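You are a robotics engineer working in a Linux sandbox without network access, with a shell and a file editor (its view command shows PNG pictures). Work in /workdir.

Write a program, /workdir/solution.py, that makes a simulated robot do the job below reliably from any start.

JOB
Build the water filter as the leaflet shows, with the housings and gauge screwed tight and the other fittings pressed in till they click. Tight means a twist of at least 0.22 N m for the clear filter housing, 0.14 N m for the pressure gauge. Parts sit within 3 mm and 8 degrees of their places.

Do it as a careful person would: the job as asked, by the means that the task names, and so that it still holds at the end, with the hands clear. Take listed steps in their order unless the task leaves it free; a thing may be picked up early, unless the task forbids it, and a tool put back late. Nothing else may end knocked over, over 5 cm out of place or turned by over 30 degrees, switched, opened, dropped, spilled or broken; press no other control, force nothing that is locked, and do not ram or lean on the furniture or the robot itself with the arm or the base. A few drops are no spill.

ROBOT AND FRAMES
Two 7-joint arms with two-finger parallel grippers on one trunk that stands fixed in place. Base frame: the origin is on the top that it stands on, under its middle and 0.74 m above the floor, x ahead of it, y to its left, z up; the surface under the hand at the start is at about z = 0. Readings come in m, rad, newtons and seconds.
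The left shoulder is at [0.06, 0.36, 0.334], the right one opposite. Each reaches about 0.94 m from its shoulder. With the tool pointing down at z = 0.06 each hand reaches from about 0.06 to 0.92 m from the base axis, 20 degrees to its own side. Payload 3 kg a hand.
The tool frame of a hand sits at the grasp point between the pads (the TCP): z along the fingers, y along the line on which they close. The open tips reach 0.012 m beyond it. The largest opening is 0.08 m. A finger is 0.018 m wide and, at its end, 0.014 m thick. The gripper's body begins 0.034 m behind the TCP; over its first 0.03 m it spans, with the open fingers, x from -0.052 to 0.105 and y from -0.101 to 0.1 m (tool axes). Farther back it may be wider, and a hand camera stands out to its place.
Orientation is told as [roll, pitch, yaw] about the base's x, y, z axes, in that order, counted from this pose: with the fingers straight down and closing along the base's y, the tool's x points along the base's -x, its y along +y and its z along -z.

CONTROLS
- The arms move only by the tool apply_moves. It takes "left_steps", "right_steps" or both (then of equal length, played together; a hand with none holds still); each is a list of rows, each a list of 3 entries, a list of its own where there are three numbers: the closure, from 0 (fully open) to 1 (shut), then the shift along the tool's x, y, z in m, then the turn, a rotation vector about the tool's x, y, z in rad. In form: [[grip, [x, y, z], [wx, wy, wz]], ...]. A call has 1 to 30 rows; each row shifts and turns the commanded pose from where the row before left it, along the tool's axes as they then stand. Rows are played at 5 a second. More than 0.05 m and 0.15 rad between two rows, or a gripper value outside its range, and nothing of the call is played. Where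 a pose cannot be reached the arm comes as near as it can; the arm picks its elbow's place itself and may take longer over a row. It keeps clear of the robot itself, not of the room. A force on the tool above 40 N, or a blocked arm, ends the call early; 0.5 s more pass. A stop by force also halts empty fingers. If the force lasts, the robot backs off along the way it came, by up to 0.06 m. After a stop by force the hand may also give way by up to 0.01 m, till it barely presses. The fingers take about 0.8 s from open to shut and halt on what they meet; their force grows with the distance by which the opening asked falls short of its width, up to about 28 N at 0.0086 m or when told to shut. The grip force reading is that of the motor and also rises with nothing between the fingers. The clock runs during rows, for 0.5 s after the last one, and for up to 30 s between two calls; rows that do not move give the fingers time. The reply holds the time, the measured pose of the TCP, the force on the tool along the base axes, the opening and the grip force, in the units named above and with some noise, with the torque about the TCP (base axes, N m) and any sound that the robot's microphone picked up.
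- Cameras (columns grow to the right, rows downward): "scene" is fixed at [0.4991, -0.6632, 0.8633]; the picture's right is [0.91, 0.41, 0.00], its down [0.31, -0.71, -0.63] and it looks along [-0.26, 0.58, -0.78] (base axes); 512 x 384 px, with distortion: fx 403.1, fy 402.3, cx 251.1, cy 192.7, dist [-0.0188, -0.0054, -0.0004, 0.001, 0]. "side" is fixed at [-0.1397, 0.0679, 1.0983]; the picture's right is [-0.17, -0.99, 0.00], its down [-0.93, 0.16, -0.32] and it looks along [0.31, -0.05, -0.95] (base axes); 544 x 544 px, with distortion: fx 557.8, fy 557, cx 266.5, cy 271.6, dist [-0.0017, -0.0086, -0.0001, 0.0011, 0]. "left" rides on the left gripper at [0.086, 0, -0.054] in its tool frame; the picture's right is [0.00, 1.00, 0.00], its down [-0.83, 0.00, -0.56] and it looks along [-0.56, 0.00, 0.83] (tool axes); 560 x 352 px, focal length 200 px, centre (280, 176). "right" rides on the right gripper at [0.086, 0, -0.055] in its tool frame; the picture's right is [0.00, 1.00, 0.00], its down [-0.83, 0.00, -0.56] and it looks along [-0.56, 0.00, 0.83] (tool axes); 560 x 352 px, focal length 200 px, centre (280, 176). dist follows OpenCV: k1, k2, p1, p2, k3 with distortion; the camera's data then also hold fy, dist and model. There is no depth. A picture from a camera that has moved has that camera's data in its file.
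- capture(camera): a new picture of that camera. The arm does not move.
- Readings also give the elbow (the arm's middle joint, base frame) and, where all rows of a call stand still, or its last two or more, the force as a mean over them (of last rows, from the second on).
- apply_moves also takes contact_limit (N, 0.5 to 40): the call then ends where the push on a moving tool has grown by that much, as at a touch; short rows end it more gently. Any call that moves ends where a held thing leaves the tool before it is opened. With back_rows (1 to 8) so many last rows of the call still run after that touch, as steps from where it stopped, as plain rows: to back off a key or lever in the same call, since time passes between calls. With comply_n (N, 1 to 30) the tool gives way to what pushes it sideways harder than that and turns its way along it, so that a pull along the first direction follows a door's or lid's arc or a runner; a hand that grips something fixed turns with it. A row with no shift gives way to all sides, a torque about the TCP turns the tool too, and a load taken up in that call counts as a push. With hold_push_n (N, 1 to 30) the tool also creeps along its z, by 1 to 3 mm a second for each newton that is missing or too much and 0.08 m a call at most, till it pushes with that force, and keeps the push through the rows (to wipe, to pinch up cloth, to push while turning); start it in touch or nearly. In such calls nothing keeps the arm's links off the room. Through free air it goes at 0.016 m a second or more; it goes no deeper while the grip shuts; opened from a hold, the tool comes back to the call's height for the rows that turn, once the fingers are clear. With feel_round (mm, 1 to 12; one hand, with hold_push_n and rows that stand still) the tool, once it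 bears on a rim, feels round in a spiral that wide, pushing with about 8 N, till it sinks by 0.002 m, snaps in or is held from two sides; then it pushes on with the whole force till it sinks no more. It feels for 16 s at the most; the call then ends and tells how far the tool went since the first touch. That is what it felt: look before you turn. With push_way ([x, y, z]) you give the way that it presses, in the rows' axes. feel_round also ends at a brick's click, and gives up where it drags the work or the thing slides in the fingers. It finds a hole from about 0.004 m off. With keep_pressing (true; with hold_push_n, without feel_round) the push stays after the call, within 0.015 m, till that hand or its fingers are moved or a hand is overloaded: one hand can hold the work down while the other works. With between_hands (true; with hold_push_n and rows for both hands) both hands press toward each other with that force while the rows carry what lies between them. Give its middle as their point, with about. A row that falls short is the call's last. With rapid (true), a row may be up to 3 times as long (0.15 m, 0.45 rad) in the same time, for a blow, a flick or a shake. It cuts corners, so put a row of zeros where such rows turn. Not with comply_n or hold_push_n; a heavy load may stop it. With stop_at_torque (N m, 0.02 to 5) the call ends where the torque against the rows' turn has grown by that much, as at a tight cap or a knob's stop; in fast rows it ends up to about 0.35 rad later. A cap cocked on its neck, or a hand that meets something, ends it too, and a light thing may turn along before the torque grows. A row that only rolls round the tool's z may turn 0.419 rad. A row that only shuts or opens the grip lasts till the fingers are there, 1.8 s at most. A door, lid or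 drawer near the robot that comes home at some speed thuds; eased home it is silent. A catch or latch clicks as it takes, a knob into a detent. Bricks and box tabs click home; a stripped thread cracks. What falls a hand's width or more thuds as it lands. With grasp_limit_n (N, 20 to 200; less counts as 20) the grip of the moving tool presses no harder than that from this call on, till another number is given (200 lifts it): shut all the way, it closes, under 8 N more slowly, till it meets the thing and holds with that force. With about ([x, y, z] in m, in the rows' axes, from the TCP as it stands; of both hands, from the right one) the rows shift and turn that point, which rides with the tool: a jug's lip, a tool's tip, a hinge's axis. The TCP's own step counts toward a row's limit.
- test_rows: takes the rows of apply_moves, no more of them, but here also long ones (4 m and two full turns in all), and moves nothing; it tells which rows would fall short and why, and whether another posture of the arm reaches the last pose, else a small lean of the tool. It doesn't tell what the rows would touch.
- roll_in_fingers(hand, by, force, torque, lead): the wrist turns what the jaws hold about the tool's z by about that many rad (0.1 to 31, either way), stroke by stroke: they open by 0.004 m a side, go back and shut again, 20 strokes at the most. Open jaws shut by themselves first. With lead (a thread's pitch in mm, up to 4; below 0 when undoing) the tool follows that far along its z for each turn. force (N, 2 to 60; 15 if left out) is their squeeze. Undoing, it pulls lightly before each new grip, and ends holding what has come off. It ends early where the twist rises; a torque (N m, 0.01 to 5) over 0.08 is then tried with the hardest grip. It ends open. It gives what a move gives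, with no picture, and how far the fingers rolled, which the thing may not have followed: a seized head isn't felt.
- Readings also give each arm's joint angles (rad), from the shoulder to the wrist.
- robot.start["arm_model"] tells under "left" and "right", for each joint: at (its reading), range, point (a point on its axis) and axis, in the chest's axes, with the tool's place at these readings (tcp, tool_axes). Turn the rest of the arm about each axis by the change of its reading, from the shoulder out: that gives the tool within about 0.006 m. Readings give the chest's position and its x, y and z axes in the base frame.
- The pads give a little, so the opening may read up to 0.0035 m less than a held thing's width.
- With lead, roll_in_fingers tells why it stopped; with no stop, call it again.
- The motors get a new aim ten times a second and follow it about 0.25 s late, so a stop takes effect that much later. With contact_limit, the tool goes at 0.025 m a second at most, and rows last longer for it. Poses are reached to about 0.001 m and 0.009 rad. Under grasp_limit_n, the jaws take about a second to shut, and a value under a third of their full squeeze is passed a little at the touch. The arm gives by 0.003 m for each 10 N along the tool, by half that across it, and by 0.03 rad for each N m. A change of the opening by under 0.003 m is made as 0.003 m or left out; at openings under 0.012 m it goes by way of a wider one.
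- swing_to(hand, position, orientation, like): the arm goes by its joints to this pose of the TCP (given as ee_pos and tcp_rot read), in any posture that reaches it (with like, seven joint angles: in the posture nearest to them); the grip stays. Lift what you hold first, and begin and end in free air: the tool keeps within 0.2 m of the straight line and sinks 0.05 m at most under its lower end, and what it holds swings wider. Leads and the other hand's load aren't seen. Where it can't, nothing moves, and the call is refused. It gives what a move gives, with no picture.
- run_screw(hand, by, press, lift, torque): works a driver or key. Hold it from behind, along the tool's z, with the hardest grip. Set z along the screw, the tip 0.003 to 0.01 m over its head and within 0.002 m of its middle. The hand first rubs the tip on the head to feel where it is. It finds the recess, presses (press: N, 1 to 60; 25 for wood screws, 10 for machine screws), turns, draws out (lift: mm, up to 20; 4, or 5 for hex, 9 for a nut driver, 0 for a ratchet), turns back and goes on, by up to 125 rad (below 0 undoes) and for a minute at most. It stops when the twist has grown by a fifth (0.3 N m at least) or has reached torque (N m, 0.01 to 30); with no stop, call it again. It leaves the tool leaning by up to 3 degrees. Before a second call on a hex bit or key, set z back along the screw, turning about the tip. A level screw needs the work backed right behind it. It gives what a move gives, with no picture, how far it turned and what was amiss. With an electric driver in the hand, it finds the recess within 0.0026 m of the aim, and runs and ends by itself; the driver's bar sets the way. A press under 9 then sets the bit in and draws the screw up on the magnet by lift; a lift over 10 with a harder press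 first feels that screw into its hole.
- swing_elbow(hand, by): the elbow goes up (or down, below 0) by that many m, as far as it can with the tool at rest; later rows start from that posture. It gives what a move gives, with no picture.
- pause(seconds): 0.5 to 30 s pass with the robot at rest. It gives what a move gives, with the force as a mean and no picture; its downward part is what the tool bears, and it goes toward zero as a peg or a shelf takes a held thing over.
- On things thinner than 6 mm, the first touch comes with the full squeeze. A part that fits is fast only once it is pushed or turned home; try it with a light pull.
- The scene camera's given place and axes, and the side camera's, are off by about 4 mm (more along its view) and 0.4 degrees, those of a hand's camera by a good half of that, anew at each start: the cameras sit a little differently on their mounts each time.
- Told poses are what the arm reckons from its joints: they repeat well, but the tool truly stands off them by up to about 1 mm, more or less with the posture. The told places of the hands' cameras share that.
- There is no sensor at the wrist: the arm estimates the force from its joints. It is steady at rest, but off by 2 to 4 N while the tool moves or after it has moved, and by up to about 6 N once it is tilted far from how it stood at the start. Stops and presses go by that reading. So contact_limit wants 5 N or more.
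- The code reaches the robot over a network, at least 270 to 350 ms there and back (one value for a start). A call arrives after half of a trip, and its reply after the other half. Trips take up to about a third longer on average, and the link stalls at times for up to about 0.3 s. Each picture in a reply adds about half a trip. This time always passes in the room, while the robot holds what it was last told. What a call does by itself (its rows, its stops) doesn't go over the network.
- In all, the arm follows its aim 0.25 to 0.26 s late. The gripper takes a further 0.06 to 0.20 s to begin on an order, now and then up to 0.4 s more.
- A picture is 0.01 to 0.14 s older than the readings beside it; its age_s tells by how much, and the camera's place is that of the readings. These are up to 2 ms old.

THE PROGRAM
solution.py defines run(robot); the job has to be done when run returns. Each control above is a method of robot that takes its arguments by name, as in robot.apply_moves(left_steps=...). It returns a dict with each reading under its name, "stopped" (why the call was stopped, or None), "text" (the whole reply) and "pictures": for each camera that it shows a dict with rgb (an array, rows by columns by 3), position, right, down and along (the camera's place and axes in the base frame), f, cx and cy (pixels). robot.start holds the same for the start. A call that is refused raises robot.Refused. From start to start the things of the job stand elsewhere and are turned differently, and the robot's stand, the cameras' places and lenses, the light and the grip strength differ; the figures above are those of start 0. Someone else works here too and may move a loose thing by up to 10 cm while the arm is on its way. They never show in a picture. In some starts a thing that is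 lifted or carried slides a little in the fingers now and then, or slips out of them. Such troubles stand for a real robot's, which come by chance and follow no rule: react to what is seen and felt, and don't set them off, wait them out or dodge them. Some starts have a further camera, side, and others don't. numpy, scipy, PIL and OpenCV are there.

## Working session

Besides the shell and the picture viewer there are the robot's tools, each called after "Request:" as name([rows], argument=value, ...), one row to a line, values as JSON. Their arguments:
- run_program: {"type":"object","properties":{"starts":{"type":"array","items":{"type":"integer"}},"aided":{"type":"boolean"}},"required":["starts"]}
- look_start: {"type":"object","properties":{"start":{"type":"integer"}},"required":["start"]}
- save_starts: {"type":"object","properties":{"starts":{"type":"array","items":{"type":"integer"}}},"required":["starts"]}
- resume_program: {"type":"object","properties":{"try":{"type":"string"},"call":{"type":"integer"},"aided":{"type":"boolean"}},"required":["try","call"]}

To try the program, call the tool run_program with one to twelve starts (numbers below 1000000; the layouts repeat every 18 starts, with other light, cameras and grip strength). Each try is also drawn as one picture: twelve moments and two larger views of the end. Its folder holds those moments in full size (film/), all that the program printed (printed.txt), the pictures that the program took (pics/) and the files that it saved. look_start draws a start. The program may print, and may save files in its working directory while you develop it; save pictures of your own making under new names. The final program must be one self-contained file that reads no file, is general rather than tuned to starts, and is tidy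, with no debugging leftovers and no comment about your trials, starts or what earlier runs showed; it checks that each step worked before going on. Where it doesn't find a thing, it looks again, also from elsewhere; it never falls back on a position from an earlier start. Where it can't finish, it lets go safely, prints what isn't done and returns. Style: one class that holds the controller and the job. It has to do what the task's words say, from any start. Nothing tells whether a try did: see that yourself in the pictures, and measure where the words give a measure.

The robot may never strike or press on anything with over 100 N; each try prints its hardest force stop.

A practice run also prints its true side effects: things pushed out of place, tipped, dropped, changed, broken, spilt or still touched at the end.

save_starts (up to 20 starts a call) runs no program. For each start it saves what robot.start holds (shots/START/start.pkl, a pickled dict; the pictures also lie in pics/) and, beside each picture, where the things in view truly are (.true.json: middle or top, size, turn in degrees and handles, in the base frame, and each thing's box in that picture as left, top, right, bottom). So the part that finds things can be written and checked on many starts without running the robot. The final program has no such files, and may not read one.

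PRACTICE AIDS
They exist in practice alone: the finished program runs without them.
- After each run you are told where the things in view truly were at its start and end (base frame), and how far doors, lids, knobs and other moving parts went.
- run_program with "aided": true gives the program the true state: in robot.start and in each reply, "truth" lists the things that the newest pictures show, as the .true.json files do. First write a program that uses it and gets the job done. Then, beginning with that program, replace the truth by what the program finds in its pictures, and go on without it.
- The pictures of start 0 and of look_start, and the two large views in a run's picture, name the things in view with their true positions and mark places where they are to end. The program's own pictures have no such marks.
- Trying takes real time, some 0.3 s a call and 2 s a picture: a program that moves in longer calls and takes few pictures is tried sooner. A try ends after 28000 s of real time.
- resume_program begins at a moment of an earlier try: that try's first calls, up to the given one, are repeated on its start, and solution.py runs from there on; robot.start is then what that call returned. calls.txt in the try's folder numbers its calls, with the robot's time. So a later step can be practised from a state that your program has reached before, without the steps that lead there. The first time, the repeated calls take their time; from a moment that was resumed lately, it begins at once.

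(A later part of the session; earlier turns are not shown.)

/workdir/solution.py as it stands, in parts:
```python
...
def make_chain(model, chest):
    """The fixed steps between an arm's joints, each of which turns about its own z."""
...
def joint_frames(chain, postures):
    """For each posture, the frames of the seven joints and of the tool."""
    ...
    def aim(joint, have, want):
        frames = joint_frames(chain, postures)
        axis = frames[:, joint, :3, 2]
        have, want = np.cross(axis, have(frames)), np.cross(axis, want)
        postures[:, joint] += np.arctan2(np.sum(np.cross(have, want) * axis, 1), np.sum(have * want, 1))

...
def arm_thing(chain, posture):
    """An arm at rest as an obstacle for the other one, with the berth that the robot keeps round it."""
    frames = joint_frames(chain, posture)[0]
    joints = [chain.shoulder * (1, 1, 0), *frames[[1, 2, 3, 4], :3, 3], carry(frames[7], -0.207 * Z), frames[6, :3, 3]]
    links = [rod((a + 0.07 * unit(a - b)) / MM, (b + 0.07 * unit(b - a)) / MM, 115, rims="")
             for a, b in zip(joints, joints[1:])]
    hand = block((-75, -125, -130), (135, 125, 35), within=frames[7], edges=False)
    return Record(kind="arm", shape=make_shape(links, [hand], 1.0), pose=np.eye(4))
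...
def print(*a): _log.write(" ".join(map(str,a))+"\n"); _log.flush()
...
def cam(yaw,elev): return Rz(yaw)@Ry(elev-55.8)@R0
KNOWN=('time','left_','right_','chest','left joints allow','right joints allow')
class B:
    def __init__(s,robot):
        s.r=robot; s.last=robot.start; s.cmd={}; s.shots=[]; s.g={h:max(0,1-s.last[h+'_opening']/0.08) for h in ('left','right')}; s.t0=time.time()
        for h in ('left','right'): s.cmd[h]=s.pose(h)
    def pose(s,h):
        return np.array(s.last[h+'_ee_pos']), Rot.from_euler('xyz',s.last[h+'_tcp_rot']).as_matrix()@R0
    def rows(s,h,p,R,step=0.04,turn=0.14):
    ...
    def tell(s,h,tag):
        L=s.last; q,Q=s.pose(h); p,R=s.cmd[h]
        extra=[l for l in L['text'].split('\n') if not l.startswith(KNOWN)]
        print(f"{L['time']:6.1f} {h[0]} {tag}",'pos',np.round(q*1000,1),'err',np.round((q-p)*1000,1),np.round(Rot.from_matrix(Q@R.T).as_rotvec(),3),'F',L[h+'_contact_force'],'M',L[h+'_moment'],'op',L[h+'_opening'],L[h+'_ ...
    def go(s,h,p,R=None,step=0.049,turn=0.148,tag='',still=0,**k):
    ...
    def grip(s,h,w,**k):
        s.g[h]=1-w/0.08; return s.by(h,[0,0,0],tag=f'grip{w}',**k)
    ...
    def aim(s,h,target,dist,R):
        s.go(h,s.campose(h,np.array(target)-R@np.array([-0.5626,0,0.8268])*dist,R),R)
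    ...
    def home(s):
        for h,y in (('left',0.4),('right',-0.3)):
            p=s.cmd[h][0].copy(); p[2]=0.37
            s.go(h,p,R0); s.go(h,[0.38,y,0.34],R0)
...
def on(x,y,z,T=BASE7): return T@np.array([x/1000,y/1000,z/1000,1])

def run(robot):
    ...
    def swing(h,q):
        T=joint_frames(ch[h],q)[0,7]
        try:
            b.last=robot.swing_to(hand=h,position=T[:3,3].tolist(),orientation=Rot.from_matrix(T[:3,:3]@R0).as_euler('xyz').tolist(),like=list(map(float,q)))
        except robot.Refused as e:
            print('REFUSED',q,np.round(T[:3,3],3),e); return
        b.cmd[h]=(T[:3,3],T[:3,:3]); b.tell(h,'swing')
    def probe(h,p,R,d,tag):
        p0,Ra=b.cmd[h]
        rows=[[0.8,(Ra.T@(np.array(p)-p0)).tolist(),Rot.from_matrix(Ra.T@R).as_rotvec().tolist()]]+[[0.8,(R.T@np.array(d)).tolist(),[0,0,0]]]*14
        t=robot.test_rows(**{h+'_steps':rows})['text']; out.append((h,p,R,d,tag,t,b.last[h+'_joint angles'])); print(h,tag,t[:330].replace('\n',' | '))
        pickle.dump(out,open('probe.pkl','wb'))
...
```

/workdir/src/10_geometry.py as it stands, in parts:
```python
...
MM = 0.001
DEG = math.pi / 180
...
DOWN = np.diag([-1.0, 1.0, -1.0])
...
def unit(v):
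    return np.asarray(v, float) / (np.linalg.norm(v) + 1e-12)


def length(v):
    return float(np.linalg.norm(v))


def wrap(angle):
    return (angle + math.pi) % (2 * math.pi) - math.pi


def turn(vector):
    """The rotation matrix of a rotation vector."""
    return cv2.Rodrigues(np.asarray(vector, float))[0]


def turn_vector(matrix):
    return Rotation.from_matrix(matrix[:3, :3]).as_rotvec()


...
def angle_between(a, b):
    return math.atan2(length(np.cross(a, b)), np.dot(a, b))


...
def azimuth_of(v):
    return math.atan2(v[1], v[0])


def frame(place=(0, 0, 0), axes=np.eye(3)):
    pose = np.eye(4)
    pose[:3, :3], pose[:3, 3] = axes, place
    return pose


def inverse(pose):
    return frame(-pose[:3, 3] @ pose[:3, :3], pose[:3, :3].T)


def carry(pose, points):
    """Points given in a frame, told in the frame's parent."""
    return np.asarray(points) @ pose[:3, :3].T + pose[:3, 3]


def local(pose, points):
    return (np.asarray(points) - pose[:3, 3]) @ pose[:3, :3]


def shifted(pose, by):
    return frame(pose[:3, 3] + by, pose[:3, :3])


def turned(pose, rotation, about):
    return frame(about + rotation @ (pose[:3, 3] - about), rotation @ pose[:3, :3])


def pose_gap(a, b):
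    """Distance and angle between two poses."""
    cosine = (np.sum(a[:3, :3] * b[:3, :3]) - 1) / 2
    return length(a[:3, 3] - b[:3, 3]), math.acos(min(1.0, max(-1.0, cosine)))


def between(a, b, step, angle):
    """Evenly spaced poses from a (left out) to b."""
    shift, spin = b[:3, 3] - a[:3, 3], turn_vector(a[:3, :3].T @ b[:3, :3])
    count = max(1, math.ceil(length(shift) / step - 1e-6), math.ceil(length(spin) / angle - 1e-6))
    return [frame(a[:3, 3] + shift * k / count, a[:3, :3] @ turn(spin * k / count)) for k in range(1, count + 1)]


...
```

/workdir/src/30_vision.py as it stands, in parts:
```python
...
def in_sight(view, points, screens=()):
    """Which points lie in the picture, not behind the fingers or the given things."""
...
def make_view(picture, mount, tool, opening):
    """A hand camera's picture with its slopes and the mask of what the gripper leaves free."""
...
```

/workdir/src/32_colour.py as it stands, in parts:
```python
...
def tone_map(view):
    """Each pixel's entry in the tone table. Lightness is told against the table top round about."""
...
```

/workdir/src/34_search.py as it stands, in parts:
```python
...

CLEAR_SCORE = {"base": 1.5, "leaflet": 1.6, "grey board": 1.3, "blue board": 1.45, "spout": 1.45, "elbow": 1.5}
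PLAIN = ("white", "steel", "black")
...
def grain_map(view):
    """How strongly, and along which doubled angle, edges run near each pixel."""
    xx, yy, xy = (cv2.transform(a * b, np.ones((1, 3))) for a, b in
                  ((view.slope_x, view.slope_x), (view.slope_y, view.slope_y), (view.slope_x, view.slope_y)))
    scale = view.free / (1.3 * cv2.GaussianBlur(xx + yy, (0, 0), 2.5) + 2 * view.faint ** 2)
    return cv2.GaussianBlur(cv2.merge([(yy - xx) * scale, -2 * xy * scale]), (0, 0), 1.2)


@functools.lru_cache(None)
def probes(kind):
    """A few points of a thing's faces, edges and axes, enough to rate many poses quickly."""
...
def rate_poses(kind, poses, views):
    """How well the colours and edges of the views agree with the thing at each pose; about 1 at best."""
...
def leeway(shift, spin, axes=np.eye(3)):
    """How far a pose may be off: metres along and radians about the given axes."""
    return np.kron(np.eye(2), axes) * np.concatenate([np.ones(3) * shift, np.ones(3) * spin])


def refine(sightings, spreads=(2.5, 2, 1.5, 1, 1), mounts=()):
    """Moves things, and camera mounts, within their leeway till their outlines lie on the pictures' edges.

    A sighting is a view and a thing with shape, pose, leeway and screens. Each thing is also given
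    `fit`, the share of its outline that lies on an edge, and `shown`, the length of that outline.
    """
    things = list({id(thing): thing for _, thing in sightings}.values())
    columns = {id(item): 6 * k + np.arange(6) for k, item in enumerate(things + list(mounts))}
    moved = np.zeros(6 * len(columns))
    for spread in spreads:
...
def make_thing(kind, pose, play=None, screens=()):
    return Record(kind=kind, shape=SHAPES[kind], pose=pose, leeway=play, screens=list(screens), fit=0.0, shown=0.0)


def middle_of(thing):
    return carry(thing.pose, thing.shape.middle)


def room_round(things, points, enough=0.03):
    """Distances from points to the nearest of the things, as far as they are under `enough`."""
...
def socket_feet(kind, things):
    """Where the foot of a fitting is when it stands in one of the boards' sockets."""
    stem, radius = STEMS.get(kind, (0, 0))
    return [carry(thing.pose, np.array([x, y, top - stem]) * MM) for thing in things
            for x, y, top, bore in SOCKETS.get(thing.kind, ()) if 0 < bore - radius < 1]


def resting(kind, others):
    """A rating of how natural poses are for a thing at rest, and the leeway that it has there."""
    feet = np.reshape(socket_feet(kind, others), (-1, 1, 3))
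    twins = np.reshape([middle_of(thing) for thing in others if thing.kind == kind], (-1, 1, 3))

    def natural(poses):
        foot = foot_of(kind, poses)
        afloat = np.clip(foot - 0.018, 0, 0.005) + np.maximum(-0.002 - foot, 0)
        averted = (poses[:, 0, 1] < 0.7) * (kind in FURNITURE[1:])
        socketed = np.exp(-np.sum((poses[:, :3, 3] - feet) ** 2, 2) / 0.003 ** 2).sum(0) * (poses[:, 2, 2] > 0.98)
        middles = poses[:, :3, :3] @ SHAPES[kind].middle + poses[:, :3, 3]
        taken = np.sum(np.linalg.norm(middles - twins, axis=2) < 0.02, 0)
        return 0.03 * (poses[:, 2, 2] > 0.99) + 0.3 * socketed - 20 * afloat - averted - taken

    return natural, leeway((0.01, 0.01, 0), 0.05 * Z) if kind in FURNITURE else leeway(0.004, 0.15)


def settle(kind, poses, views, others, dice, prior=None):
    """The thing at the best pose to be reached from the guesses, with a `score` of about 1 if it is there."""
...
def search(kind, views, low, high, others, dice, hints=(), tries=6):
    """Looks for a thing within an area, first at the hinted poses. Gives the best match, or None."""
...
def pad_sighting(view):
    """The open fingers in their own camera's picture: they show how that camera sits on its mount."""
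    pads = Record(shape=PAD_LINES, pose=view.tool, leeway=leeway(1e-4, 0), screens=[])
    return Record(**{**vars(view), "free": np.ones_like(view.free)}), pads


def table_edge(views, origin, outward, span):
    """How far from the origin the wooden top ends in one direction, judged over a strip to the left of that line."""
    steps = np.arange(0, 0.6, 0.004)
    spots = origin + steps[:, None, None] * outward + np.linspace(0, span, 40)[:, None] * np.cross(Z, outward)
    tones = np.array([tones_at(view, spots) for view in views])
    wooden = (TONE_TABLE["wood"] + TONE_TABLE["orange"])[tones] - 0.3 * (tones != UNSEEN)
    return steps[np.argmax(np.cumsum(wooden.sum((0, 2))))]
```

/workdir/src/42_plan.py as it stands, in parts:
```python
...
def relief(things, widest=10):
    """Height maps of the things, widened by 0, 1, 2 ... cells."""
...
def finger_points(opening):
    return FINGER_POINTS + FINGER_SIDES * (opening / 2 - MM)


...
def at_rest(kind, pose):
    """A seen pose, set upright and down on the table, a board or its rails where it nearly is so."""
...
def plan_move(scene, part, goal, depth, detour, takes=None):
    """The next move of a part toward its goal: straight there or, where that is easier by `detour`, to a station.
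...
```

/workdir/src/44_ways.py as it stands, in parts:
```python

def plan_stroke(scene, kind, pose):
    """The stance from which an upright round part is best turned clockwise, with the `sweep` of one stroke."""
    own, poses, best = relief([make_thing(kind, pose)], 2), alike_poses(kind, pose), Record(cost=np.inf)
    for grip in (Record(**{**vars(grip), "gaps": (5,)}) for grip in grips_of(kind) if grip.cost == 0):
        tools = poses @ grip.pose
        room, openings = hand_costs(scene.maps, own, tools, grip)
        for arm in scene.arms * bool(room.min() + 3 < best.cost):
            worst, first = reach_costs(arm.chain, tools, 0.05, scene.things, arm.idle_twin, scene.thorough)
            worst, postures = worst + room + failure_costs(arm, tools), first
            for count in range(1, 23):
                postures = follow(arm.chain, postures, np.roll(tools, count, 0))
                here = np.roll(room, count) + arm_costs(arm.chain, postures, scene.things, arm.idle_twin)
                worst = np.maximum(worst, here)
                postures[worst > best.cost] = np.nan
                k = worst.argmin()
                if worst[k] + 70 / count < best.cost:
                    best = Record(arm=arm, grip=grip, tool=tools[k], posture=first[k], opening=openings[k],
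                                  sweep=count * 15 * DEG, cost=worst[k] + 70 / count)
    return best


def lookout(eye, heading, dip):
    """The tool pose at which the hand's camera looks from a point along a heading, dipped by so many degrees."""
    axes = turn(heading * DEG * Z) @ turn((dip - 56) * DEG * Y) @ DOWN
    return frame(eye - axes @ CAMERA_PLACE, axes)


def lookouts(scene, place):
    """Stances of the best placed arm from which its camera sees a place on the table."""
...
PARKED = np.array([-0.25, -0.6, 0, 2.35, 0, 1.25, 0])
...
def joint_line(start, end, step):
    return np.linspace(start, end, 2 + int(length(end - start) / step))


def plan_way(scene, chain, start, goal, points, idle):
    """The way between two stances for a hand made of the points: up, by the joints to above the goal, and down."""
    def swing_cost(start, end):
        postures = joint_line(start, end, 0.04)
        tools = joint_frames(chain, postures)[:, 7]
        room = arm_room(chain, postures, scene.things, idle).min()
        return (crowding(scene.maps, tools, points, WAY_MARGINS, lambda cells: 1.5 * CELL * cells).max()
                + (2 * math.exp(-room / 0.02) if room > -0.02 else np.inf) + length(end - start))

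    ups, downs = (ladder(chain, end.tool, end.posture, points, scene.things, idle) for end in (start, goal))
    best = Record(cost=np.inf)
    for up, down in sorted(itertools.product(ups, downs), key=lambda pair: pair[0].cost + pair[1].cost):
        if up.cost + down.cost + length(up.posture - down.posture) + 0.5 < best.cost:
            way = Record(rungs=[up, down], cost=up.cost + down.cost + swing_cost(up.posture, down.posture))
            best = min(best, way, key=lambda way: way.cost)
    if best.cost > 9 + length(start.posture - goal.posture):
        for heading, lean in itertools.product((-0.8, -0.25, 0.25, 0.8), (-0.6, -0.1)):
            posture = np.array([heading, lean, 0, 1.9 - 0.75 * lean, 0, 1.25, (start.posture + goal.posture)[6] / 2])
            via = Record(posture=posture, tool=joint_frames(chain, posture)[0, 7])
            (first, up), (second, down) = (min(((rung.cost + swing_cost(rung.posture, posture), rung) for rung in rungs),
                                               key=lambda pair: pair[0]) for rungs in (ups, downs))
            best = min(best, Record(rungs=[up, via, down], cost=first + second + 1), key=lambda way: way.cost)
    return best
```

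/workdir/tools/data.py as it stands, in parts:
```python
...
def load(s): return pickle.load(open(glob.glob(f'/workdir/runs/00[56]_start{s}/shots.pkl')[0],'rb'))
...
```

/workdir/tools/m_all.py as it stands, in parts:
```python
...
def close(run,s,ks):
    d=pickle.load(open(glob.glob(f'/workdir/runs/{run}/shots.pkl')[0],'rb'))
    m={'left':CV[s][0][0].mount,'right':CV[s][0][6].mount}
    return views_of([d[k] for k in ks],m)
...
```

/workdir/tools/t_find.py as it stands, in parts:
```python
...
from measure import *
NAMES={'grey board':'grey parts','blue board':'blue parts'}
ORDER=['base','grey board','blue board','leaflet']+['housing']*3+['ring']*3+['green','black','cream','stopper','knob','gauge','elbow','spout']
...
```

```bash
cd /workdir && cat > src/36_track.py <<'EOF'


def refit(kind, pose, views, play, screens=(), spreads=(3, 2.5, 2, 1.5, 1, 1)):
    """The thing as the views show it near a known pose, with a `score` of about 1 if it is there."""
    thing = make_thing(kind, pose, play, screens)
    refine([(view, thing) for view in views], spreads)
    thing.score = (rate_poses(kind, thing.pose[None], views)[0] + thing.fit) / CLEAR_SCORE.get(kind, 1.75)
    return thing


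def refit_held(kind, pose, view, dice):
    """A held part as its hand's camera shows it. It may have slid down between the pads or turned in them."""
    def fitted(guess, slack):
        play = slack * leeway((0.0006, 0.0004, 0.002), (0.015, 0.03, 0.015), axes)
        play[:3, 3:] = np.cross(play[3:, 3:].T, carry(guess, SHAPES[kind].middle) - pivot).T
        return refit(kind, guess, [view], play)

    across, pivot = view.tool[:3, 1], view.tool[:3, 3]
    ahead = unit(np.cross(across, Z))
    axes = np.column_stack([ahead, across, np.cross(ahead, across)])
    slides = np.array([shifted(turned(pose, turn(angle * across), pivot), axes @ (forth, 0, up))
                       for forth, up, angle in dice.standard_t(3, (500, 3)) * (0.002, 0.004, 0.08) - (0, 0.002, 0)])
    kept, slid = fitted(pose, 1), fitted(slides[rate_poses(kind, slides, [view]).argmax()], 2)
    return slid if slid.score > kept.score + 0.08 else kept
EOF
cat > src/60_builder.py <<'EOF'


# ---------------------------------------------------------------- the job

# Heights on the base, in mm, at which a part enters its place, at which the hand leaves it, and at which it ends.
HEIGHTS = {"ring": (55, 55, 34), **{colour: (56, 37, 37) for colour in COLLARS}, "housing": (129, 45.4, 38),
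           "elbow": (47.7, 35.7, 35.7), "gauge": (45.5, 40, 36.3), "stopper": (45.5, 35, 35),
           "knob": (52.5, 40.5, 40.5), "spout": (53.5, 35.5, 35.5)}
LEAFLET_ORDER = ([("ring", place) for place in COLLARS.values()] + list(COLLARS.items())
                 + [("housing", place) for place in COLLARS.values()] + list(PORTS.items()))
PUSH_FITS = ("elbow", "stopper", "knob", "spout")
TIGHT_TWIST = {"housing": 0.22, "gauge": 0.14}
THREAD_RUN = 3 * 2 * math.pi
GREY_BOARD_PARTS = ("housing", "ring", "stopper", "elbow")
SEARCH_ORDER = ("grey board", "blue board", "leaflet", *["housing"] * 3, *["ring"] * 3, "green", "black", "cream",
                "stopper", "knob", "gauge", "elbow", "spout")
# Eye, heading and dip of the left camera for the first look round; the right one mirrors them.
SURVEY = (((0.30, 0.02, 0.31), -20, 80), ((0.30, 0.12, 0.29), -90, 70), ((0.33, 0.20, 0.33), 0, 85),
          ((0.29, 0.34, 0.33), 0, 80), ((0.42, 0.47, 0.33), 0, 85), ((0.40, 0.52, 0.33), -80, 75))
TABLE = ((0.12, -0.6), (0.66, 0.62))
TABLE_SPOTS = [np.array([x, y, 0.03]) for x in (0.22, 0.46) for y in (-0.5, -0.25, 0, 0.25, 0.5)]
ARM_STIFFNESS = 3000


class FilterBuilder:
    """Builds the water filter. Whatever goes amiss raises a RuntimeError, and the step is planned anew."""

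    def __init__(self, robot):
        self.robot, self.state, self.clicks = robot, robot.start, 0
        self.dice = np.random.default_rng(0)
        chest = frame(self.state["chest position"], np.transpose(self.state["chest axes"]))
        self.arms = [Record(name=name, side=side, chain=make_chain(self.state["arm_model"][name], chest), failures=[],
                            mount=Record(error=np.eye(4), doubt=8), closure=0.0, stance=None, part=None, grip=None)
                     for name, side in (("left", 1), ("right", -1))]
        for arm, other in (self.arms, self.arms[::-1]):
            arm.aim, arm.other, arm.idle_twin = self.tool(arm), other, arm_thing(other.chain, PARKED)
        self.things, self.missing = [make_thing("robot", np.eye(4))], []
        self.base, self.walls = None, make_thing("walls", frame((0.63, 0.63, 0)))
        self.steps = [Record(kind=kind, place=place, part=None, run=0.0, done=False) for kind, place in LEAFLET_ORDER]

    # ........................................................... readings

    def read(self, arm, name):
        return np.array(self.state[f"{arm.name}_{name}"], float)

    def tool(self, arm):
        return frame(self.read(arm, "ee_pos"), Rotation.from_euler("xyz", self.read(arm, "tcp_rot")).as_matrix() @ DOWN)

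    def bearing(self, arm):
        return self.read(arm, "contact_force")[2]

    def note(self, arm, reply, may_stop=False):
        """Takes in the reply to a move and keeps the commanded pose in step. Tells whether the move was stopped."""
        self.state = reply
        heard = [line for line in reply["text"].splitlines() if line.startswith("heard")]
        self.clicks += any("snap" in line or "click" in line for line in heard)
        tool, short = self.tool(arm), "out of reach" in reply["text"]
        if self.bearing(arm) > 7:
            arm.aim = shifted(tool, -self.bearing(arm) / ARM_STIFFNESS * Z) if reply["stopped"] or short else arm.aim
        elif reply["stopped"] or short:
            arm.aim = tool
        elif length(self.read(arm, "contact_force")) < 6:
            arm.aim = halfway(arm.aim, tool)
        if arm.part and self.read(arm, "opening") < 0.4 * arm.grip.width:
            part, arm.part = arm.part, None
            part.pose = frame(tool[:3, 3] * (1, 1, 0))
            self.missing.append(part)
            raise RuntimeError(f"the {part.kind} slipped out of the fingers")
        if short or reply["stopped"] and not may_stop:
            raise self.failure(arm, "the arm did not get through")
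        return bool(reply["stopped"])

    def failure(self, arm, why):
        """The error to raise where a stance has not worked; later plans avoid that stance."""
        arm.failures += [arm.stance.tool] if arm.stance else []
        return RuntimeError(why)

    # ............................................................. motion

    def play(self, arm, poses, **options):
        """Moves through the poses, one a row. Tells whether one of the options stopped it."""
        for first in range(0, len(poses), 30):
            rows = []
            for pose in poses[first:first + 30]:
                change = inverse(arm.aim) @ pose
                shift, spin = change[:3, 3].round(4), turn_vector(change).round(3)
                arm.aim = arm.aim @ frame(shift, turn(spin))
                rows.append([arm.closure, shift.tolist(), spin.tolist()])
            if self.note(arm, self.robot.apply_moves(**{f"{arm.name}_steps": rows}, **options), bool(options)):
                return True
        return False

    def glide(self, arm, goal, step=0.045, **options):
        return self.play(arm, between(arm.aim, goal, step, 0.135), **options)

    def lower(self, arm, goal, step):
        """Comes down to the goal unless something bears the hand first. Gives the height that is left."""
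        free = min(self.bearing(arm), 3)
        for _ in range(4):
            if not self.glide(arm, goal, step, contact_limit=8) or self.bearing(arm) - free > 8:
                break
        return self.tool(arm)[2, 3] - goal[2, 3]

    def relax(self, arm):
        """Takes the push off whatever the hand bears on."""
        for _ in range(3):
            if self.bearing(arm) > 7:
                self.glide(arm, shifted(arm.aim, (self.bearing(arm) - 2) / ARM_STIFFNESS * Z))

    def set_fingers(self, arm, opening):
        closure = round(float(np.clip(1 - opening / 0.08, 0, 1)), 3)
        if closure != arm.closure:
            arm.closure = closure
            self.play(arm, [arm.aim])
        return float(self.read(arm, "opening"))

    def swing(self, arm, rung):
        """Goes by the joints to a pose and posture, or by rows along the same way."""
        start = self.read(arm, "joint angles")
        if length(start - rung.posture) > 0.2:
            angles = Rotation.from_matrix(rung.tool[:3, :3] @ DOWN).as_euler("xyz")
            try:
                reply = self.robot.swing_to(hand=arm.name, position=rung.tool[:3, 3].tolist(),
                                            orientation=angles.tolist(), like=rung.posture.tolist())
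                arm.aim = rung.tool
                return self.note(arm, reply)
            except self.robot.Refused:
                pass
        tools = [arm.aim, *joint_frames(arm.chain, joint_line(start, rung.posture, 0.08))[1:-1, 7], rung.tool]
        return self.play(arm, [pose for a, b in zip(tools, tools[1:]) for pose in between(a, b, 0.045, 0.135)])

    def travel(self, stance, alone=True):
        """Takes a hand over everything to somewhere straight above a stance, with the other arm out of the way."""
        arm = stance.arm
        if alone:
            self.park(arm.other)
        arm.stance, points = stance, [HAND_POINTS, finger_points(self.read(arm, "opening"))]
        if arm.part:
            points.append(local(arm.grip.pose, probes(arm.part.kind).hull))
        start = Record(tool=arm.aim, posture=self.read(arm, "joint angles"))
        idle = arm_thing(arm.other.chain, self.read(arm.other, "joint angles"))
        way = plan_way(self.scene(), arm.chain, start, stance, np.vstack(points), idle)
        if way.cost == np.inf:
            raise self.failure(arm, "there is no free way for the arm")
        if way.rungs[0].tool[2, 3] > arm.aim[2, 3]:
            self.glide(arm, way.rungs[0].tool)
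        for rung in way.rungs[1:]:
            self.swing(arm, rung)

    def park(self, arm):
        if length(self.read(arm, "joint angles") - PARKED) > 0.25:
            tool = joint_frames(arm.chain, PARKED)[0, 7]
            self.travel(Record(arm=arm, tool=tool, posture=PARKED), alone=False)
            self.sink_to(arm, tool)

    def sink_to(self, arm, tool):
        """Comes down through free air to a pose, if that lies much lower. Tells whether it did."""
        higher = arm.aim[2, 3] > tool[2, 3] + 0.01
        if higher:
            self.glide(arm, tool)
        return higher

    # ............................................................. seeing

    def others(self, thing):
        return [other for other in self.things if other is not thing]

    def scene(self, without=None, arms=None, thorough=False):
        things = self.others(without) + [self.walls]
        return Record(arms=arms or [arm for arm in self.arms if not arm.part], things=things, thorough=thorough,
                      maps=relief(things + [make_thing("berth", np.eye(4))]))

    def snapshot(self, arm):
        picture = self.robot.capture(camera=arm.name)["pictures"][arm.name]
        return picture, arm.mount, self.tool(arm), float(self.read(arm, "opening"))

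    def look(self, arm):
        return read_view(*self.snapshot(arm))

    def survey(self):
        """Looks over the whole table with both cameras, finds how they sit on the hands, and finds the things."""
        shots = []
        for arm in self.arms:
            self.glide(arm, frame((*arm.aim[:2, 3], 0.37), DOWN))
            self.glide(arm, frame((0.38, 0.05 + 0.35 * arm.side, 0.34), DOWN))
        for arm, (eye, heading, dip) in itertools.product(self.arms, SURVEY):
            self.glide(arm, lookout(np.multiply(eye, (1, arm.side, 1)), heading * arm.side, dip))
            shots.append(self.snapshot(arm))
        views, mounts = [read_view(*shot) for shot in shots], [arm.mount for arm in self.arms]
        base = search("base", views, (0.1, -0.3), (0.6, 0.3), self.things, self.dice)
        if not base:
            raise RuntimeError("the base is not to be seen")
        refine([(view, base) for view in views], (6, 5, 4, 3, 2, 2, 1.5, 1), mounts)
        refine([pad_sighting(view) for view in views], (3, 2, 1.5, 1, 1, 0.7), mounts)
        for mount in mounts:
            mount.doubt = 3
        views = [read_view(*shot) for shot in shots]
        self.base = settle("base", base.pose[None], views, self.things, self.dice)
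        self.things.append(self.base)
        left = 0.4 + table_edge(views[3:6], np.array([0.55, 0.4, 0]), Y, 0.35)
        self.walls.pose = frame((0.45 + table_edge(views[3:6], np.array([0.45, left - 0.17, 0]), X, 0.15), left, 0))
        for kind in SEARCH_ORDER:
            self.find_first(kind, views)

    def find_first(self, kind, views):
        """Finds a thing in the survey's views: a part round its own board first, then anywhere."""
        tray = "grey board" if kind in GREY_BOARD_PARTS else "blue board"
        boards = [thing.pose for thing in self.things if thing.kind == tray and kind not in FURNITURE]
        areas = [(board[:2, 3] - 0.2, board[:2, 3] + 0.2) for board in boards] + [TABLE]
        hints, best = likely_poses(kind, self.things, self.dice), Record(score=0)
        for tries, area in zip((6, 12), areas):
            found = best.score < 0.8 and search(kind, views, *area, self.things, self.dice, hints, tries)
            best = found if found and found.score > best.score else best
        if best.score > (0.6 if kind in FURNITURE else 0.75):
            self.things.append(best)
            best.pose = best.pose if kind in FURNITURE else at_rest(kind, best.pose)
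        elif kind not in FURNITURE:
            self.missing.append(best if best.score else make_thing(kind, (boards + [self.base.pose])[0]))

    def lose(self, thing):
        """The error to raise where a thing is not where it was; it is looked for before anything else is done."""
        self.things = self.others(thing)
        self.missing.append(thing)
        return RuntimeError(f"the {thing.kind} is not where it was")

    def look_round(self, place, count):
        """Views of a place on the table from several sides."""
        stances, views = lookouts(self.scene(), place), []
        for _ in range(count * bool(stances)):
            arm = stances[0].arm
            now = self.read(arm, "joint angles")
            best = min(stances, key=lambda stance: stance.cost + 0.5 * length(stance.posture - now))
            self.travel(best)
            self.set_fingers(arm, 0.08)
            self.sink_to(arm, best.tool)
            views.append(self.look(arm))
            for stance in stances:
                stance.cost += 6 * math.exp(-(length(stance.eye - best.eye) / 0.13) ** 2)
        return views

    def find_again(self, thing):
        """Looks for a thing round where it was, then farther and farther away."""
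        was, views = np.append(middle_of(thing)[:2], 0.03), []
        for place in [was] + sorted(TABLE_SPOTS, key=lambda spot: length(spot - was)):
            views += self.look_round(place, 3 if place is was else 2)
            hints = [shifted(turned(thing.pose, turn(spin * Z), was), (x, y, 0))
                     for x, y, spin in self.dice.normal(0, 1, (300, 3)) * self.dice.random((300, 1)) * (0.07, 0.07, 0.3)]
            screens = [other for other in self.things if thing is not self.base or not self.step_of(other)]
            found = search(thing.kind, views, place - 0.2, place + 0.2, screens, self.dice, hints + [thing.pose])
            if found and found.score > 0.72:
                self.missing = [other for other in self.missing if other is not thing]
                self.things.append(thing)
                self.move_to(thing, found.pose if thing.kind in FURNITURE else at_rest(thing.kind, found.pose))
                self.check_neighbours(views[-3:], thing, middle_of(thing))
                return
        raise LookupError(f"the {thing.kind} is nowhere to be seen")

    def check_neighbours(self, views, target, place):
        """Makes sure that the loose parts round a place still are where they were, as far as they can be seen."""
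        gone = []
        for thing in self.others(target):
            if thing.kind in HOLDS and not self.step_of(thing) and length((middle_of(thing) - place)[:2]) < 0.2:
                screens = self.others(thing) + [arm.part for arm in self.arms if arm.part]
                hull = carry(thing.pose, probes(thing.kind).hull)
                clear = [view for view in views if in_sight(view, hull, screens).mean() > 0.7]
                if clear and refit(thing.kind, thing.pose, clear, leeway(0.002, 0.03), screens, (2, 1)).score < 0.4:
                    gone.append(self.lose(thing))
        if gone:
            raise gone[0]

    # ........................................................ bookkeeping

    def step_of(self, part):
        return next((step for step in self.steps if step.part is part), None)

    def seat(self, step, stage):
        """The pose of a step's part as it enters (0), as the hand leaves it (1) or at its end (2), or in between."""
        height = np.interp(stage, (0, 1, 2), HEIGHTS[step.kind])
        return self.base.pose @ frame(np.array([*step.place, height]) * MM, turn((step.kind == "elbow") * math.pi * Z))

    def seated_pose(self, step):
        return self.seat(step, 1 + step.run / THREAD_RUN if step.kind in TIGHT_TWIST else 2)

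    def move_to(self, thing, pose):
        """Notes a thing's new pose; the parts that sit on the base go with it."""
        thing.pose = pose
        for step in self.steps:
            if step.part:
                step.part.pose = self.seated_pose(step)

    def track(self, thing, view):
        """Fits the base or a board to a close view. Gives the motion by which its pose was put right."""
        screens = self.others(thing) + [arm.part for arm in self.arms if arm.part]
        flat = frame(thing.pose[:3, 3] * (1, 1, 0), thing.pose[:3, :3])
        seen = refit(thing.kind, flat, [view], leeway((0.003, 0.003, 0.0005), 0.02 * Z), screens, (5, 4, 3, 2, 1.5, 1, 1))
        if seen.fit < 0.4:
            raise self.lose(thing)
        change = seen.pose @ inverse(thing.pose)
        self.move_to(thing, seen.pose)
        return change

    # ........................................................... handling

    def approach(self, part, stance):
        """Brings the open fingers down round a part, as the camera shows it on the way. Gives the tool's goal."""
        arm, offset = stance.arm, inverse(part.pose) @ stance.tool
        self.travel(stance)
        self.set_fingers(arm, stance.opening)
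        views = [self.look(arm)]
        self.check_neighbours(views, part, middle_of(part))
        top = carry(part.pose, probes(part.kind).hull)[:, 2].max()
        hover = top + 0.012 - carry(stance.tool, FINGER_POINTS)[:, 2].min()
        for closer in (True, False):
            if self.step_of(part):
                self.track(self.base, views[-1])
            seen = refit(part.kind, part.pose, views, leeway((0.003, 0.003, 0.001), 0.04), self.others(part))
            if seen.score < 0.5:
                raise self.lose(part)
            part.pose = part.pose if self.step_of(part) else at_rest(part.kind, seen.pose)
            tool = part.pose @ offset
            if np.any(np.greater(pose_gap(tool, stance.tool), (0.007, 0.15))):
                raise RuntimeError(f"the {part.kind} has moved a little")
            if not (closer and self.sink_to(arm, shifted(tool, hover * Z))):
                break
            views.append(self.look(arm))
        self.glide(arm, shifted(tool, (arm.aim[2, 3] - tool[2, 3] - 0.003) * Z))
        if self.lower(arm, tool, 0.004) > 0.003:
            self.glide(arm, shifted(tool, hover * Z))
            self.lose(part)
            raise self.failure(arm, f"the fingers met something beside the {part.kind}")
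        self.relax(arm)
        return tool

    def close_on(self, part, stance):
        width = self.set_fingers(stance.arm, 0)
        if not max(stance.grip.width - 0.005, 0.0015) < width < stance.grip.width + 0.003:
            self.set_fingers(stance.arm, stance.opening)
            self.lose(part)
            raise self.failure(stance.arm, f"the fingers did not get the {part.kind}")

    def take(self, part, stance):
        arm = stance.arm
        tool = self.approach(part, stance)
        self.close_on(part, stance)
        miss = local(tool, self.read(arm, "ee_pos")) * (1, 0, 1)
        arm.part, arm.grip = part, Record(**{**vars(stance.grip), "pose": stance.grip.pose @ frame(miss)})
        self.things = self.others(part)
        self.glide(arm, shifted(arm.aim, 0.024 * Z), 0.008)

    def line_up(self, stance):
        """Holds the part just over where it goes, as the camera shows both. Gives the part's pose there."""
        arm, part, goal = stance.arm, stance.arm.part, stance.part
        holders = [thing for thing in self.things if thing.kind in ("base", *SOCKETS) and (stance.depth or stance.final)]
        holder = min(holders, key=lambda thing: room_round([thing], goal[None, :3, 3], 0.1)[0], default=None)
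        self.travel(stance)
        for closer in (True, False):
            view = self.look(arm)
            part.pose = refit_held(part.kind, view.tool @ inverse(arm.grip.pose), view, self.dice).pose
            arm.grip.pose = inverse(part.pose) @ view.tool
            if holder:
                goal = self.track(holder, view) @ goal
            if closer:
                self.check_neighbours([view], part, goal[:3, 3])
            tool = goal @ arm.grip.pose
            if np.any(np.greater(pose_gap(tool, stance.tool), (0.008, 0.1))):
                raise RuntimeError(f"the {part.kind} needs another stance")
            if not (closer and self.sink_to(arm, shifted(tool, (stance.depth + 0.014) * Z))):
                break
        self.glide(arm, shifted(tool, (stance.depth + 0.006) * Z))
        return goal

    def feel_for_hole(self, arm, force):
        self.relax(arm)
        self.play(arm, [arm.aim] * 5, hold_push_n=force, feel_round=4, push_way=(-arm.aim[2, :3]).tolist())
        arm.aim = shifted(self.tool(arm), -self.bearing(arm) / ARM_STIFFNESS * Z)

    def insert(self, arm, tool, depth, click):
        """Lowers the held part into its place and, if it is to click, presses it home. Tells whether that worked."""
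        clicks, slack = self.clicks, 0.0065 if click else 0.003
        left = self.lower(arm, tool, 0.003 if depth < 0.03 else 0.004)
        if left > slack and depth:
            self.feel_for_hole(arm, 26 if click else 9)
            tool = frame((*arm.aim[:2, 3], tool[2, 3]), tool[:3, :3])
            left = self.lower(arm, tool, 0.003)
        if click and self.clicks == clicks and left < slack:
            self.relax(arm)
            self.glide(arm, shifted(tool, -0.009 * Z), 0.001, contact_limit=27)
        self.relax(arm)
        return self.clicks > clicks if click else left < slack or not depth

    def put(self, stance, step):
        """Sets the held part down at a stance; if that is its seat, makes sure that it sits there."""
        arm, part = stance.arm, stance.arm.part
        goal = self.line_up(stance)
        tool = goal @ arm.grip.pose
        if not self.insert(arm, tool, stance.depth, stance.final and part.kind in PUSH_FITS):
            self.glide(arm, shifted(arm.aim, 0.024 * Z), 0.006)
            raise self.failure(arm, f"the {part.kind} did not go in")
        arm.part, part.pose = None, self.seated_pose(step) if stance.final else goal
        self.things.append(part)
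        self.set_fingers(arm, stance.opening)
        self.glide(arm, shifted(arm.aim, 0.04 * Z), 0.014)
        if stance.final:
            seen = refit(part.kind, part.pose, [self.look(arm)], leeway(0.001, 0.02), self.others(part))
            if seen.score < 0.5:
                raise self.lose(part)
            step.part, step.done = part, part.kind not in TIGHT_TWIST

    def turn_about(self, arm, axis, angle, sink, pace, **options):
        """Turns the hand about an upright axis as it sinks. Gives the angle by which it really turned."""
        start, count = arm.aim, math.ceil(abs(angle) / pace)
        poses = [shifted(turned(start, turn(share * angle * Z), axis), -share * sink * Z)
                 for share in np.arange(1, count + 1) / count]
        before = self.read(arm, "joint angles")
        self.play(arm, poses, **options)
        tools = joint_frames(arm.chain, joint_line(before, self.read(arm, "joint angles"), 0.3))[:, 7]
        return np.sum(wrap(np.diff(np.arctan2(tools[:, 1, 1], tools[:, 0, 1]))))

    def screw(self, step):
        """Turns a housing or the gauge down its thread, stroke by stroke, till the twist shows that it is tight."""
        part, lead = step.part, (HEIGHTS[step.kind][1] - HEIGHTS[step.kind][2]) * MM / THREAD_RUN
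        for thorough in (False, True):
            stroke = plan_stroke(self.scene(part, thorough=thorough), part.kind, self.seat(step, 2))
            if stroke.cost < 30:
                break
        if stroke.cost == np.inf:
            raise RuntimeError(f"there is no room to turn the {part.kind}")
        arm = stroke.arm
        stroke.tool = part.pose @ inverse(self.seat(step, 2)) @ stroke.tool
        self.approach(part, stroke)
        axis, quick = part.pose[:3, 3], {"pace": 0.3, "rapid": True}
        while step.run < 2 * THREAD_RUN:
            self.close_on(part, stroke)
            try:
                self.glide(arm, shifted(self.tool(arm), -0.001 * Z))
                free, swept = min(stroke.sweep, THREAD_RUN - 0.9 - step.run), 0.0
                if free > 0.1:
                    swept -= self.turn_about(arm, axis, -free, lead * free, stop_at_torque=0.8, **quick)
                slow = min(stroke.sweep - swept, max(THREAD_RUN + 0.25 - step.run - swept, 0.3))
                if slow > 0.1:
                    swept -= self.turn_about(arm, axis, -slow, lead * slow, 0.06, stop_at_torque=0.5)
                step.run += swept
                self.play(arm, [arm.aim] * 2)
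                held = self.read(arm, "moment")[2]
            finally:
                self.set_fingers(arm, stroke.opening)
            self.move_to(part, part.pose)
            if step.run > 0.8 * THREAD_RUN and held - self.read(arm, "moment")[2] > TIGHT_TWIST[part.kind] + 0.1:
                step.done = True
                return
            height = (part.pose @ stroke.grip.pose)[2, 3]
            self.turn_about(arm, axis, swept, arm.aim[2, 3] - height, **quick)
        step.run = 0.0
        raise self.failure(arm, f"the {part.kind} does not get tight")

    # ............................................................ the job

    def choose_move(self, step, detour):
        """The easiest next move of a fitting part toward a step's seat."""
        goal, depth = self.seat(step, 1), (HEIGHTS[step.kind][0] - HEIGHTS[step.kind][1]) * MM
        parts = [thing for thing in self.things if thing.kind == step.kind and not self.step_of(thing)]
        holder = next((arm for arm in self.arms if arm.part), None)
        for thorough in (False, True):
            if holder:
                held = {(holder.name, -1): Record(arm=holder, grip=holder.grip, number=-1, cost=0)}
                moves = [plan_move(self.scene(None, [holder], thorough), holder.part, goal, depth, detour + 3, held)]
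            else:
                moves = [plan_move(self.scene(part, None, thorough), part, goal, depth, detour) for part in parts]
            best = min(moves, key=lambda move: move.cost)
            if best.cost < 12:
                break
        if best.cost == np.inf:
            raise LookupError(f"there is no way to get the {step.kind} to its place")
        return best

    def advance(self, step, attempt):
        """Does the next thing that a step needs."""
        while self.missing:
            self.find_again(self.missing[0])
        if step.part:
            self.screw(step)
        else:
            move = self.choose_move(step, 2 + 2 * attempt)
            if not move.take.arm.part:
                self.take(move.part, move.take)
            self.put(move.put, step)

    def build(self):
        self.survey()
        for step in self.steps:
            for attempt in range(14):
                if step.done:
                    break
                try:
                    self.advance(step, attempt)
                except (RuntimeError, self.robot.Refused) as hitch:
                    self.hitch = hitch
            else:
                raise LookupError(self.hitch)

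    def run(self):
        try:
            self.build()
        except (LookupError, RuntimeError, self.robot.Refused) as reason:
            print(f"Not done: {', '.join(step.kind for step in self.steps if not step.done)} ({reason}).")
        for arm in self.arms:
            self.park(arm)


def run(robot):
    FilterBuilder(robot).run()
EOF
python - <<'EOF'
p='/workdir/src/10_geometry.py'; s=open(p).read()
s=s.replace('''def between(a, b, step, angle):''','''def halfway(a, b):
    return frame((a[:3, 3] + b[:3, 3]) / 2, a[:3, :3] @ turn(turn_vector(a[:3, :3].T @ b[:3, :3]) / 2))


def between(a, b, step, angle):''')
open(p,'w').write(s)
p='/workdir/src/34_search.py'; s=open(p).read()
s=s.replace('''@functools.lru_cache(None)
def probes(kind):''','''def read_view(picture, mount, tool, opening):
    view = make_view(picture, mount, tool, opening)
    view.tones, view.grain = tone_map(view), grain_map(view)
    return view


@functools.lru_cache(None)
def probes(kind):''')
s=s.replace('''def resting(kind, others):''','''def likely_poses(kind, things, dice):
    """Guesses for the things whose colour alone does not give them away."""
    if kind == "leaflet":
        return [frame((x, y, 0), turn(yaw * Z)) for x, y, yaw in dice.uniform((0.45, -0.2, -1.75), (0.75, 0.3, -1.4), (600, 3))]
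    return [frame(foot, turn(spin * Z) @ turn(0.06 * Y)) for foot in socket_feet(kind, things)
            for spin in np.arange(0, 2 * math.pi, 0.1) if kind == "spout"]


def resting(kind, others):''')
open(p,'w').write(s)
EOF
cat > src/90_dev.py <<'EOF'


# ---- development hooks
import pickle as _pk, time as _tm, traceback as _tb, os as _os
np.set_printoptions(suppress=True, linewidth=220, precision=1)
_D = Record(log=None, truth=[], calls=0, replies=None, time=0, depth=0, b=None, t0=_tm.time())
_KNOWN = ('time', 'left_', 'right_', 'chest', 'left joints allow', 'right joints allow', 'stops so far')
def _log(*a):
    _D.log.write(f"{_D.calls:4d} {_D.time:6.1f} " + " ".join(map(str, a)) + "\n"); _D.log.flush()
def _mm(v): return "[" + " ".join(f"{x*1000:.1f}" for x in v) + "]"
def _true(kind, pose):
    name = {'grey board': 'grey parts', 'blue board': 'blue parts'}.get(kind, kind)
    mid = carry(pose, SHAPES[kind].middle)
    c = [t for t in _D.truth if name in t['name']]
    if not c: return _mm(mid) + ' tilt%.1f' % (angle_between(pose[:3, 2], Z) / DEG)
    t = min(c, key=lambda t: length(t['centre'] - mid))
    return f"{_mm(mid)} err{_mm(mid - t['centre'])} tilt {angle_between(pose[:3,2],Z)/DEG:.1f}/{t['tilt']}" + (f" yaw {azimuth_of(pose[:3,0])/DEG:.1f}/{t['yaw']}" if kind not in ROUND else '')
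class _Rec:
    def __init__(s, robot):
        s._r = robot; s.start = robot.start; s.Refused = robot.Refused
        s._save('start', {}, robot.start)
    def _save(s, name, k, r):
        if _D.replies:
            if isinstance(r, dict): r = {**r, 'pictures': {c: {**p, 'rgb': cv2.imencode('.png', p['rgb'])[1]} for c, p in (r.get('pictures') or {}).items()}}
            _pk.dump((name, k, r), _D.replies); _D.replies.flush()
    def __getattr__(s, name):
        def call(**k):
            _D.calls += 1
            try: r = getattr(s._r, name)(**k)
            except s.Refused as e:
                s._save(name, k, str(e)); _log('REFUSED', name, str(e)[:150], k if name == 'swing_to' else ''); raise
            s._save(name, k, r)
            if name == 'capture': _D.truth = r.get('truth') or []; _log('  . capture', k['camera']); return r
            _D.time = r['time']; h = k.get('hand') or ('left' if 'left_steps' in k else 'right')
            arm = _D.b.arms[h == 'right']; T = frame(r[h + '_ee_pos'], Rotation.from_euler('xyz', r[h + '_tcp_rot']).as_matrix() @ DOWN)
            extra = [l[:150] for l in r['text'].split('\n') if not l.startswith(_KNOWN)]
            _log('  .', h[0], 'swing' if name == 'swing_to' else len(k[h + '_steps']), {a: b for a, b in k.items() if not isinstance(b, (list, str))} or '', _mm(T[:3, 3]), 'e' + _mm(T[:3, 3] - arm.aim[:3, 3]), _mm(turn_vector(T[:3, :3] @ arm.aim[:3, :3].T)),
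                 'F', r[h + '_contact_force'], 'Mz', r[h + '_moment'][2], 'op %.1f' % (r[h + '_opening'] * 1000), 'dq%.2f' % length(np.subtract(r[h + '_joint angles'], k['like'])) if 'like' in k else '', *(['!'] + extra if extra else []))
            return r
        return call
def _wrap(owner, name, before=None, after=None):
    f = owner[name] if isinstance(owner, dict) else getattr(owner, name)
    def g(*a, **k):
        if before: before(*a, **k)
        try: r = f(*a, **k)
        except Exception as e:
            if not getattr(e, 'told', 0): e.told = 1; _log('HITCH', type(e).__name__, e, '' if type(e) in (RuntimeError, LookupError) else _tb.format_exc())
            raise
        if after: after(r, *a, **k)
        return r
    owner.__setitem__(name, g) if isinstance(owner, dict) else setattr(owner, name, g)
def _st(s): return f"{s.arm.name} {_mm(s.tool[:3,3])} tilt{angle_between(s.tool[:3,2],-Z)/DEG:.0f} op{s.opening*1000:.0f} c{s.cost:.1f}" if hasattr(s, 'tool') else 'held'
import sys as _sys
_G = globals()
_wrap(_G, 'refit', after=lambda t, kind, pose, *a, **k: _log('    fit', _sys._getframe(2).f_code.co_name, kind, 's%.2f f%.2f' % (t.score, t.fit), 'd' + _mm(middle_of(t) - carry(pose, t.shape.middle)), _true(kind, t.pose)))
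_wrap(_G, 'refit_held', before=lambda kind, pose, *a: _log('    prior', kind, _true(kind, pose)))
_wrap(_G, 'search', after=lambda t, kind, *a, **k: _log('  search', kind, t and 's%.2f f%.2f ' % (t.score, t.fit) + _true(kind, t.pose)))
_wrap(_G, 'plan_way', after=lambda w, *a: _log('  way c%.1f' % w.cost, [round(r.tool[2, 3] * 1000) for r in getattr(w, 'rungs', [])]))
_wrap(_G, 'plan_stroke', after=lambda s, sc, kind, p: _log('STROKE', kind, s.cost < 1e9 and _st(s) + ' sweep%.0f' % (s.sweep / DEG)))
_wrap(FilterBuilder, 'choose_move', after=lambda m, *a: _log('MOVE', m.part.kind, _st(m.take), '->', _st(m.put), 'final' * m.put.final, 'w%.0f tips%.0f gc%.1f' % (m.put.grip.width * 1000, m.put.grip.tips * 1000, m.put.grip.cost), 'cpu%.0f real%.0f' % (_tm.process_time(), _tm.time() - _D.t0)))
_wrap(FilterBuilder, 'advance', after=lambda r, b, step, n: step.done and _log('DONE', step.kind, 'run%.2f' % (step.run / 2 / math.pi) if step.run else ''))
_wrap(FilterBuilder, 'survey'); _wrap(FilterBuilder, 'park')
def run(robot, record=True):
    _D.log = open('log.txt' if record else '/tmp/replay.txt', 'w'); _D.replies = record and open('replies.pkl', 'wb')
    _D.b = FilterBuilder(_Rec(robot))
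    if 'DEV_SETUP' in _G: DEV_SETUP(_D.b)
    try: _D.b.run()
    finally: _log('END', sum(s.done for s in _D.b.steps), 'cpu%.0f real%.0f' % (_tm.process_time(), _tm.time() - _D.t0))
EOF
cat > tools/build.sh <<'EOF'
#!/bin/bash
# build.sh [final]
cd /workdir
if [ "$1" = final ]; then cat src/[1-6]*.py > solution.py; else cat src/[1-9]*.py > solution.py; fi
python -m py_compile solution.py && wc -l solution.py
EOF
chmod +x tools/build.sh; tools/build.sh
```

```text
1972 solution.py
```

```bash
cd /workdir && python - <<'EOF'
p='/workdir/src/60_builder.py'; s=open(p).read()
s=s.replace('''axis, quick = part.pose[:3, 3], {"pace": 0.3, "rapid": True}''','''axis, quick = part.pose[:3, 3], {"pace": 0.3, "rapid": True} if stroke.tool[2, 2] < -0.99 else {"pace": 0.135}''')
open(p,'w').write(s)
EOF
tools/build.sh
cat > tools/replay.py <<'EOF'
"""replay.py RUN [src]: feeds a run's recorded replies to its solution (or to the current src); stops when calls differ"""
import sys,glob,pickle,cv2,numpy as np
class Done(BaseException): pass
def replies(run):
    d=glob.glob(f'/workdir/runs/{run}')[0]; out=[]
    with open(d+'/replies.pkl','rb') as f:
        try:
            while 1: out.append(pickle.load(f))
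        except EOFError: pass
    return d,out
def dec(r): return {**r,'pictures':{c:{**p,'rgb':cv2.imdecode(p['rgb'],1)} for c,p in r['pictures'].items()}}
class Fake:
    class Refused(Exception): pass
    def __init__(s,R,upto=1e9): s.R=R; s.k=0; s.start=dec(R[0][2]); s.upto=upto
    def __getattr__(s,name):
        def call(**k):
            s.k+=1
            if s.k>=len(s.R) or s.k>s.upto or s.R[s.k][0]!=name: raise Done(s.k)
            r=s.R[s.k][2]
            if isinstance(r,str): raise s.Refused(r)
            return dec(r)
        return call
def replay(run,upto=1e9,current=False):
    d,R=replies(run); G={'__name__':'sol'}
    if current:
        for f in sorted(glob.glob('/workdir/src/[1-9]*.py')): exec(compile(open(f).read(),f,'exec'),G)
    else: exec(compile(open(d+'/solution.py').read(),d+'/solution.py','exec'),G)
    try: G['run'](Fake(R,upto),False)
    except Done as e:
        tb=e.__traceback__; G['L']={}
        while tb: G['L'][tb.tb_frame.f_code.co_name]=tb.tb_frame.f_locals; tb=tb.tb_next
    return G
EOF
```

```text
1972 solution.py
```

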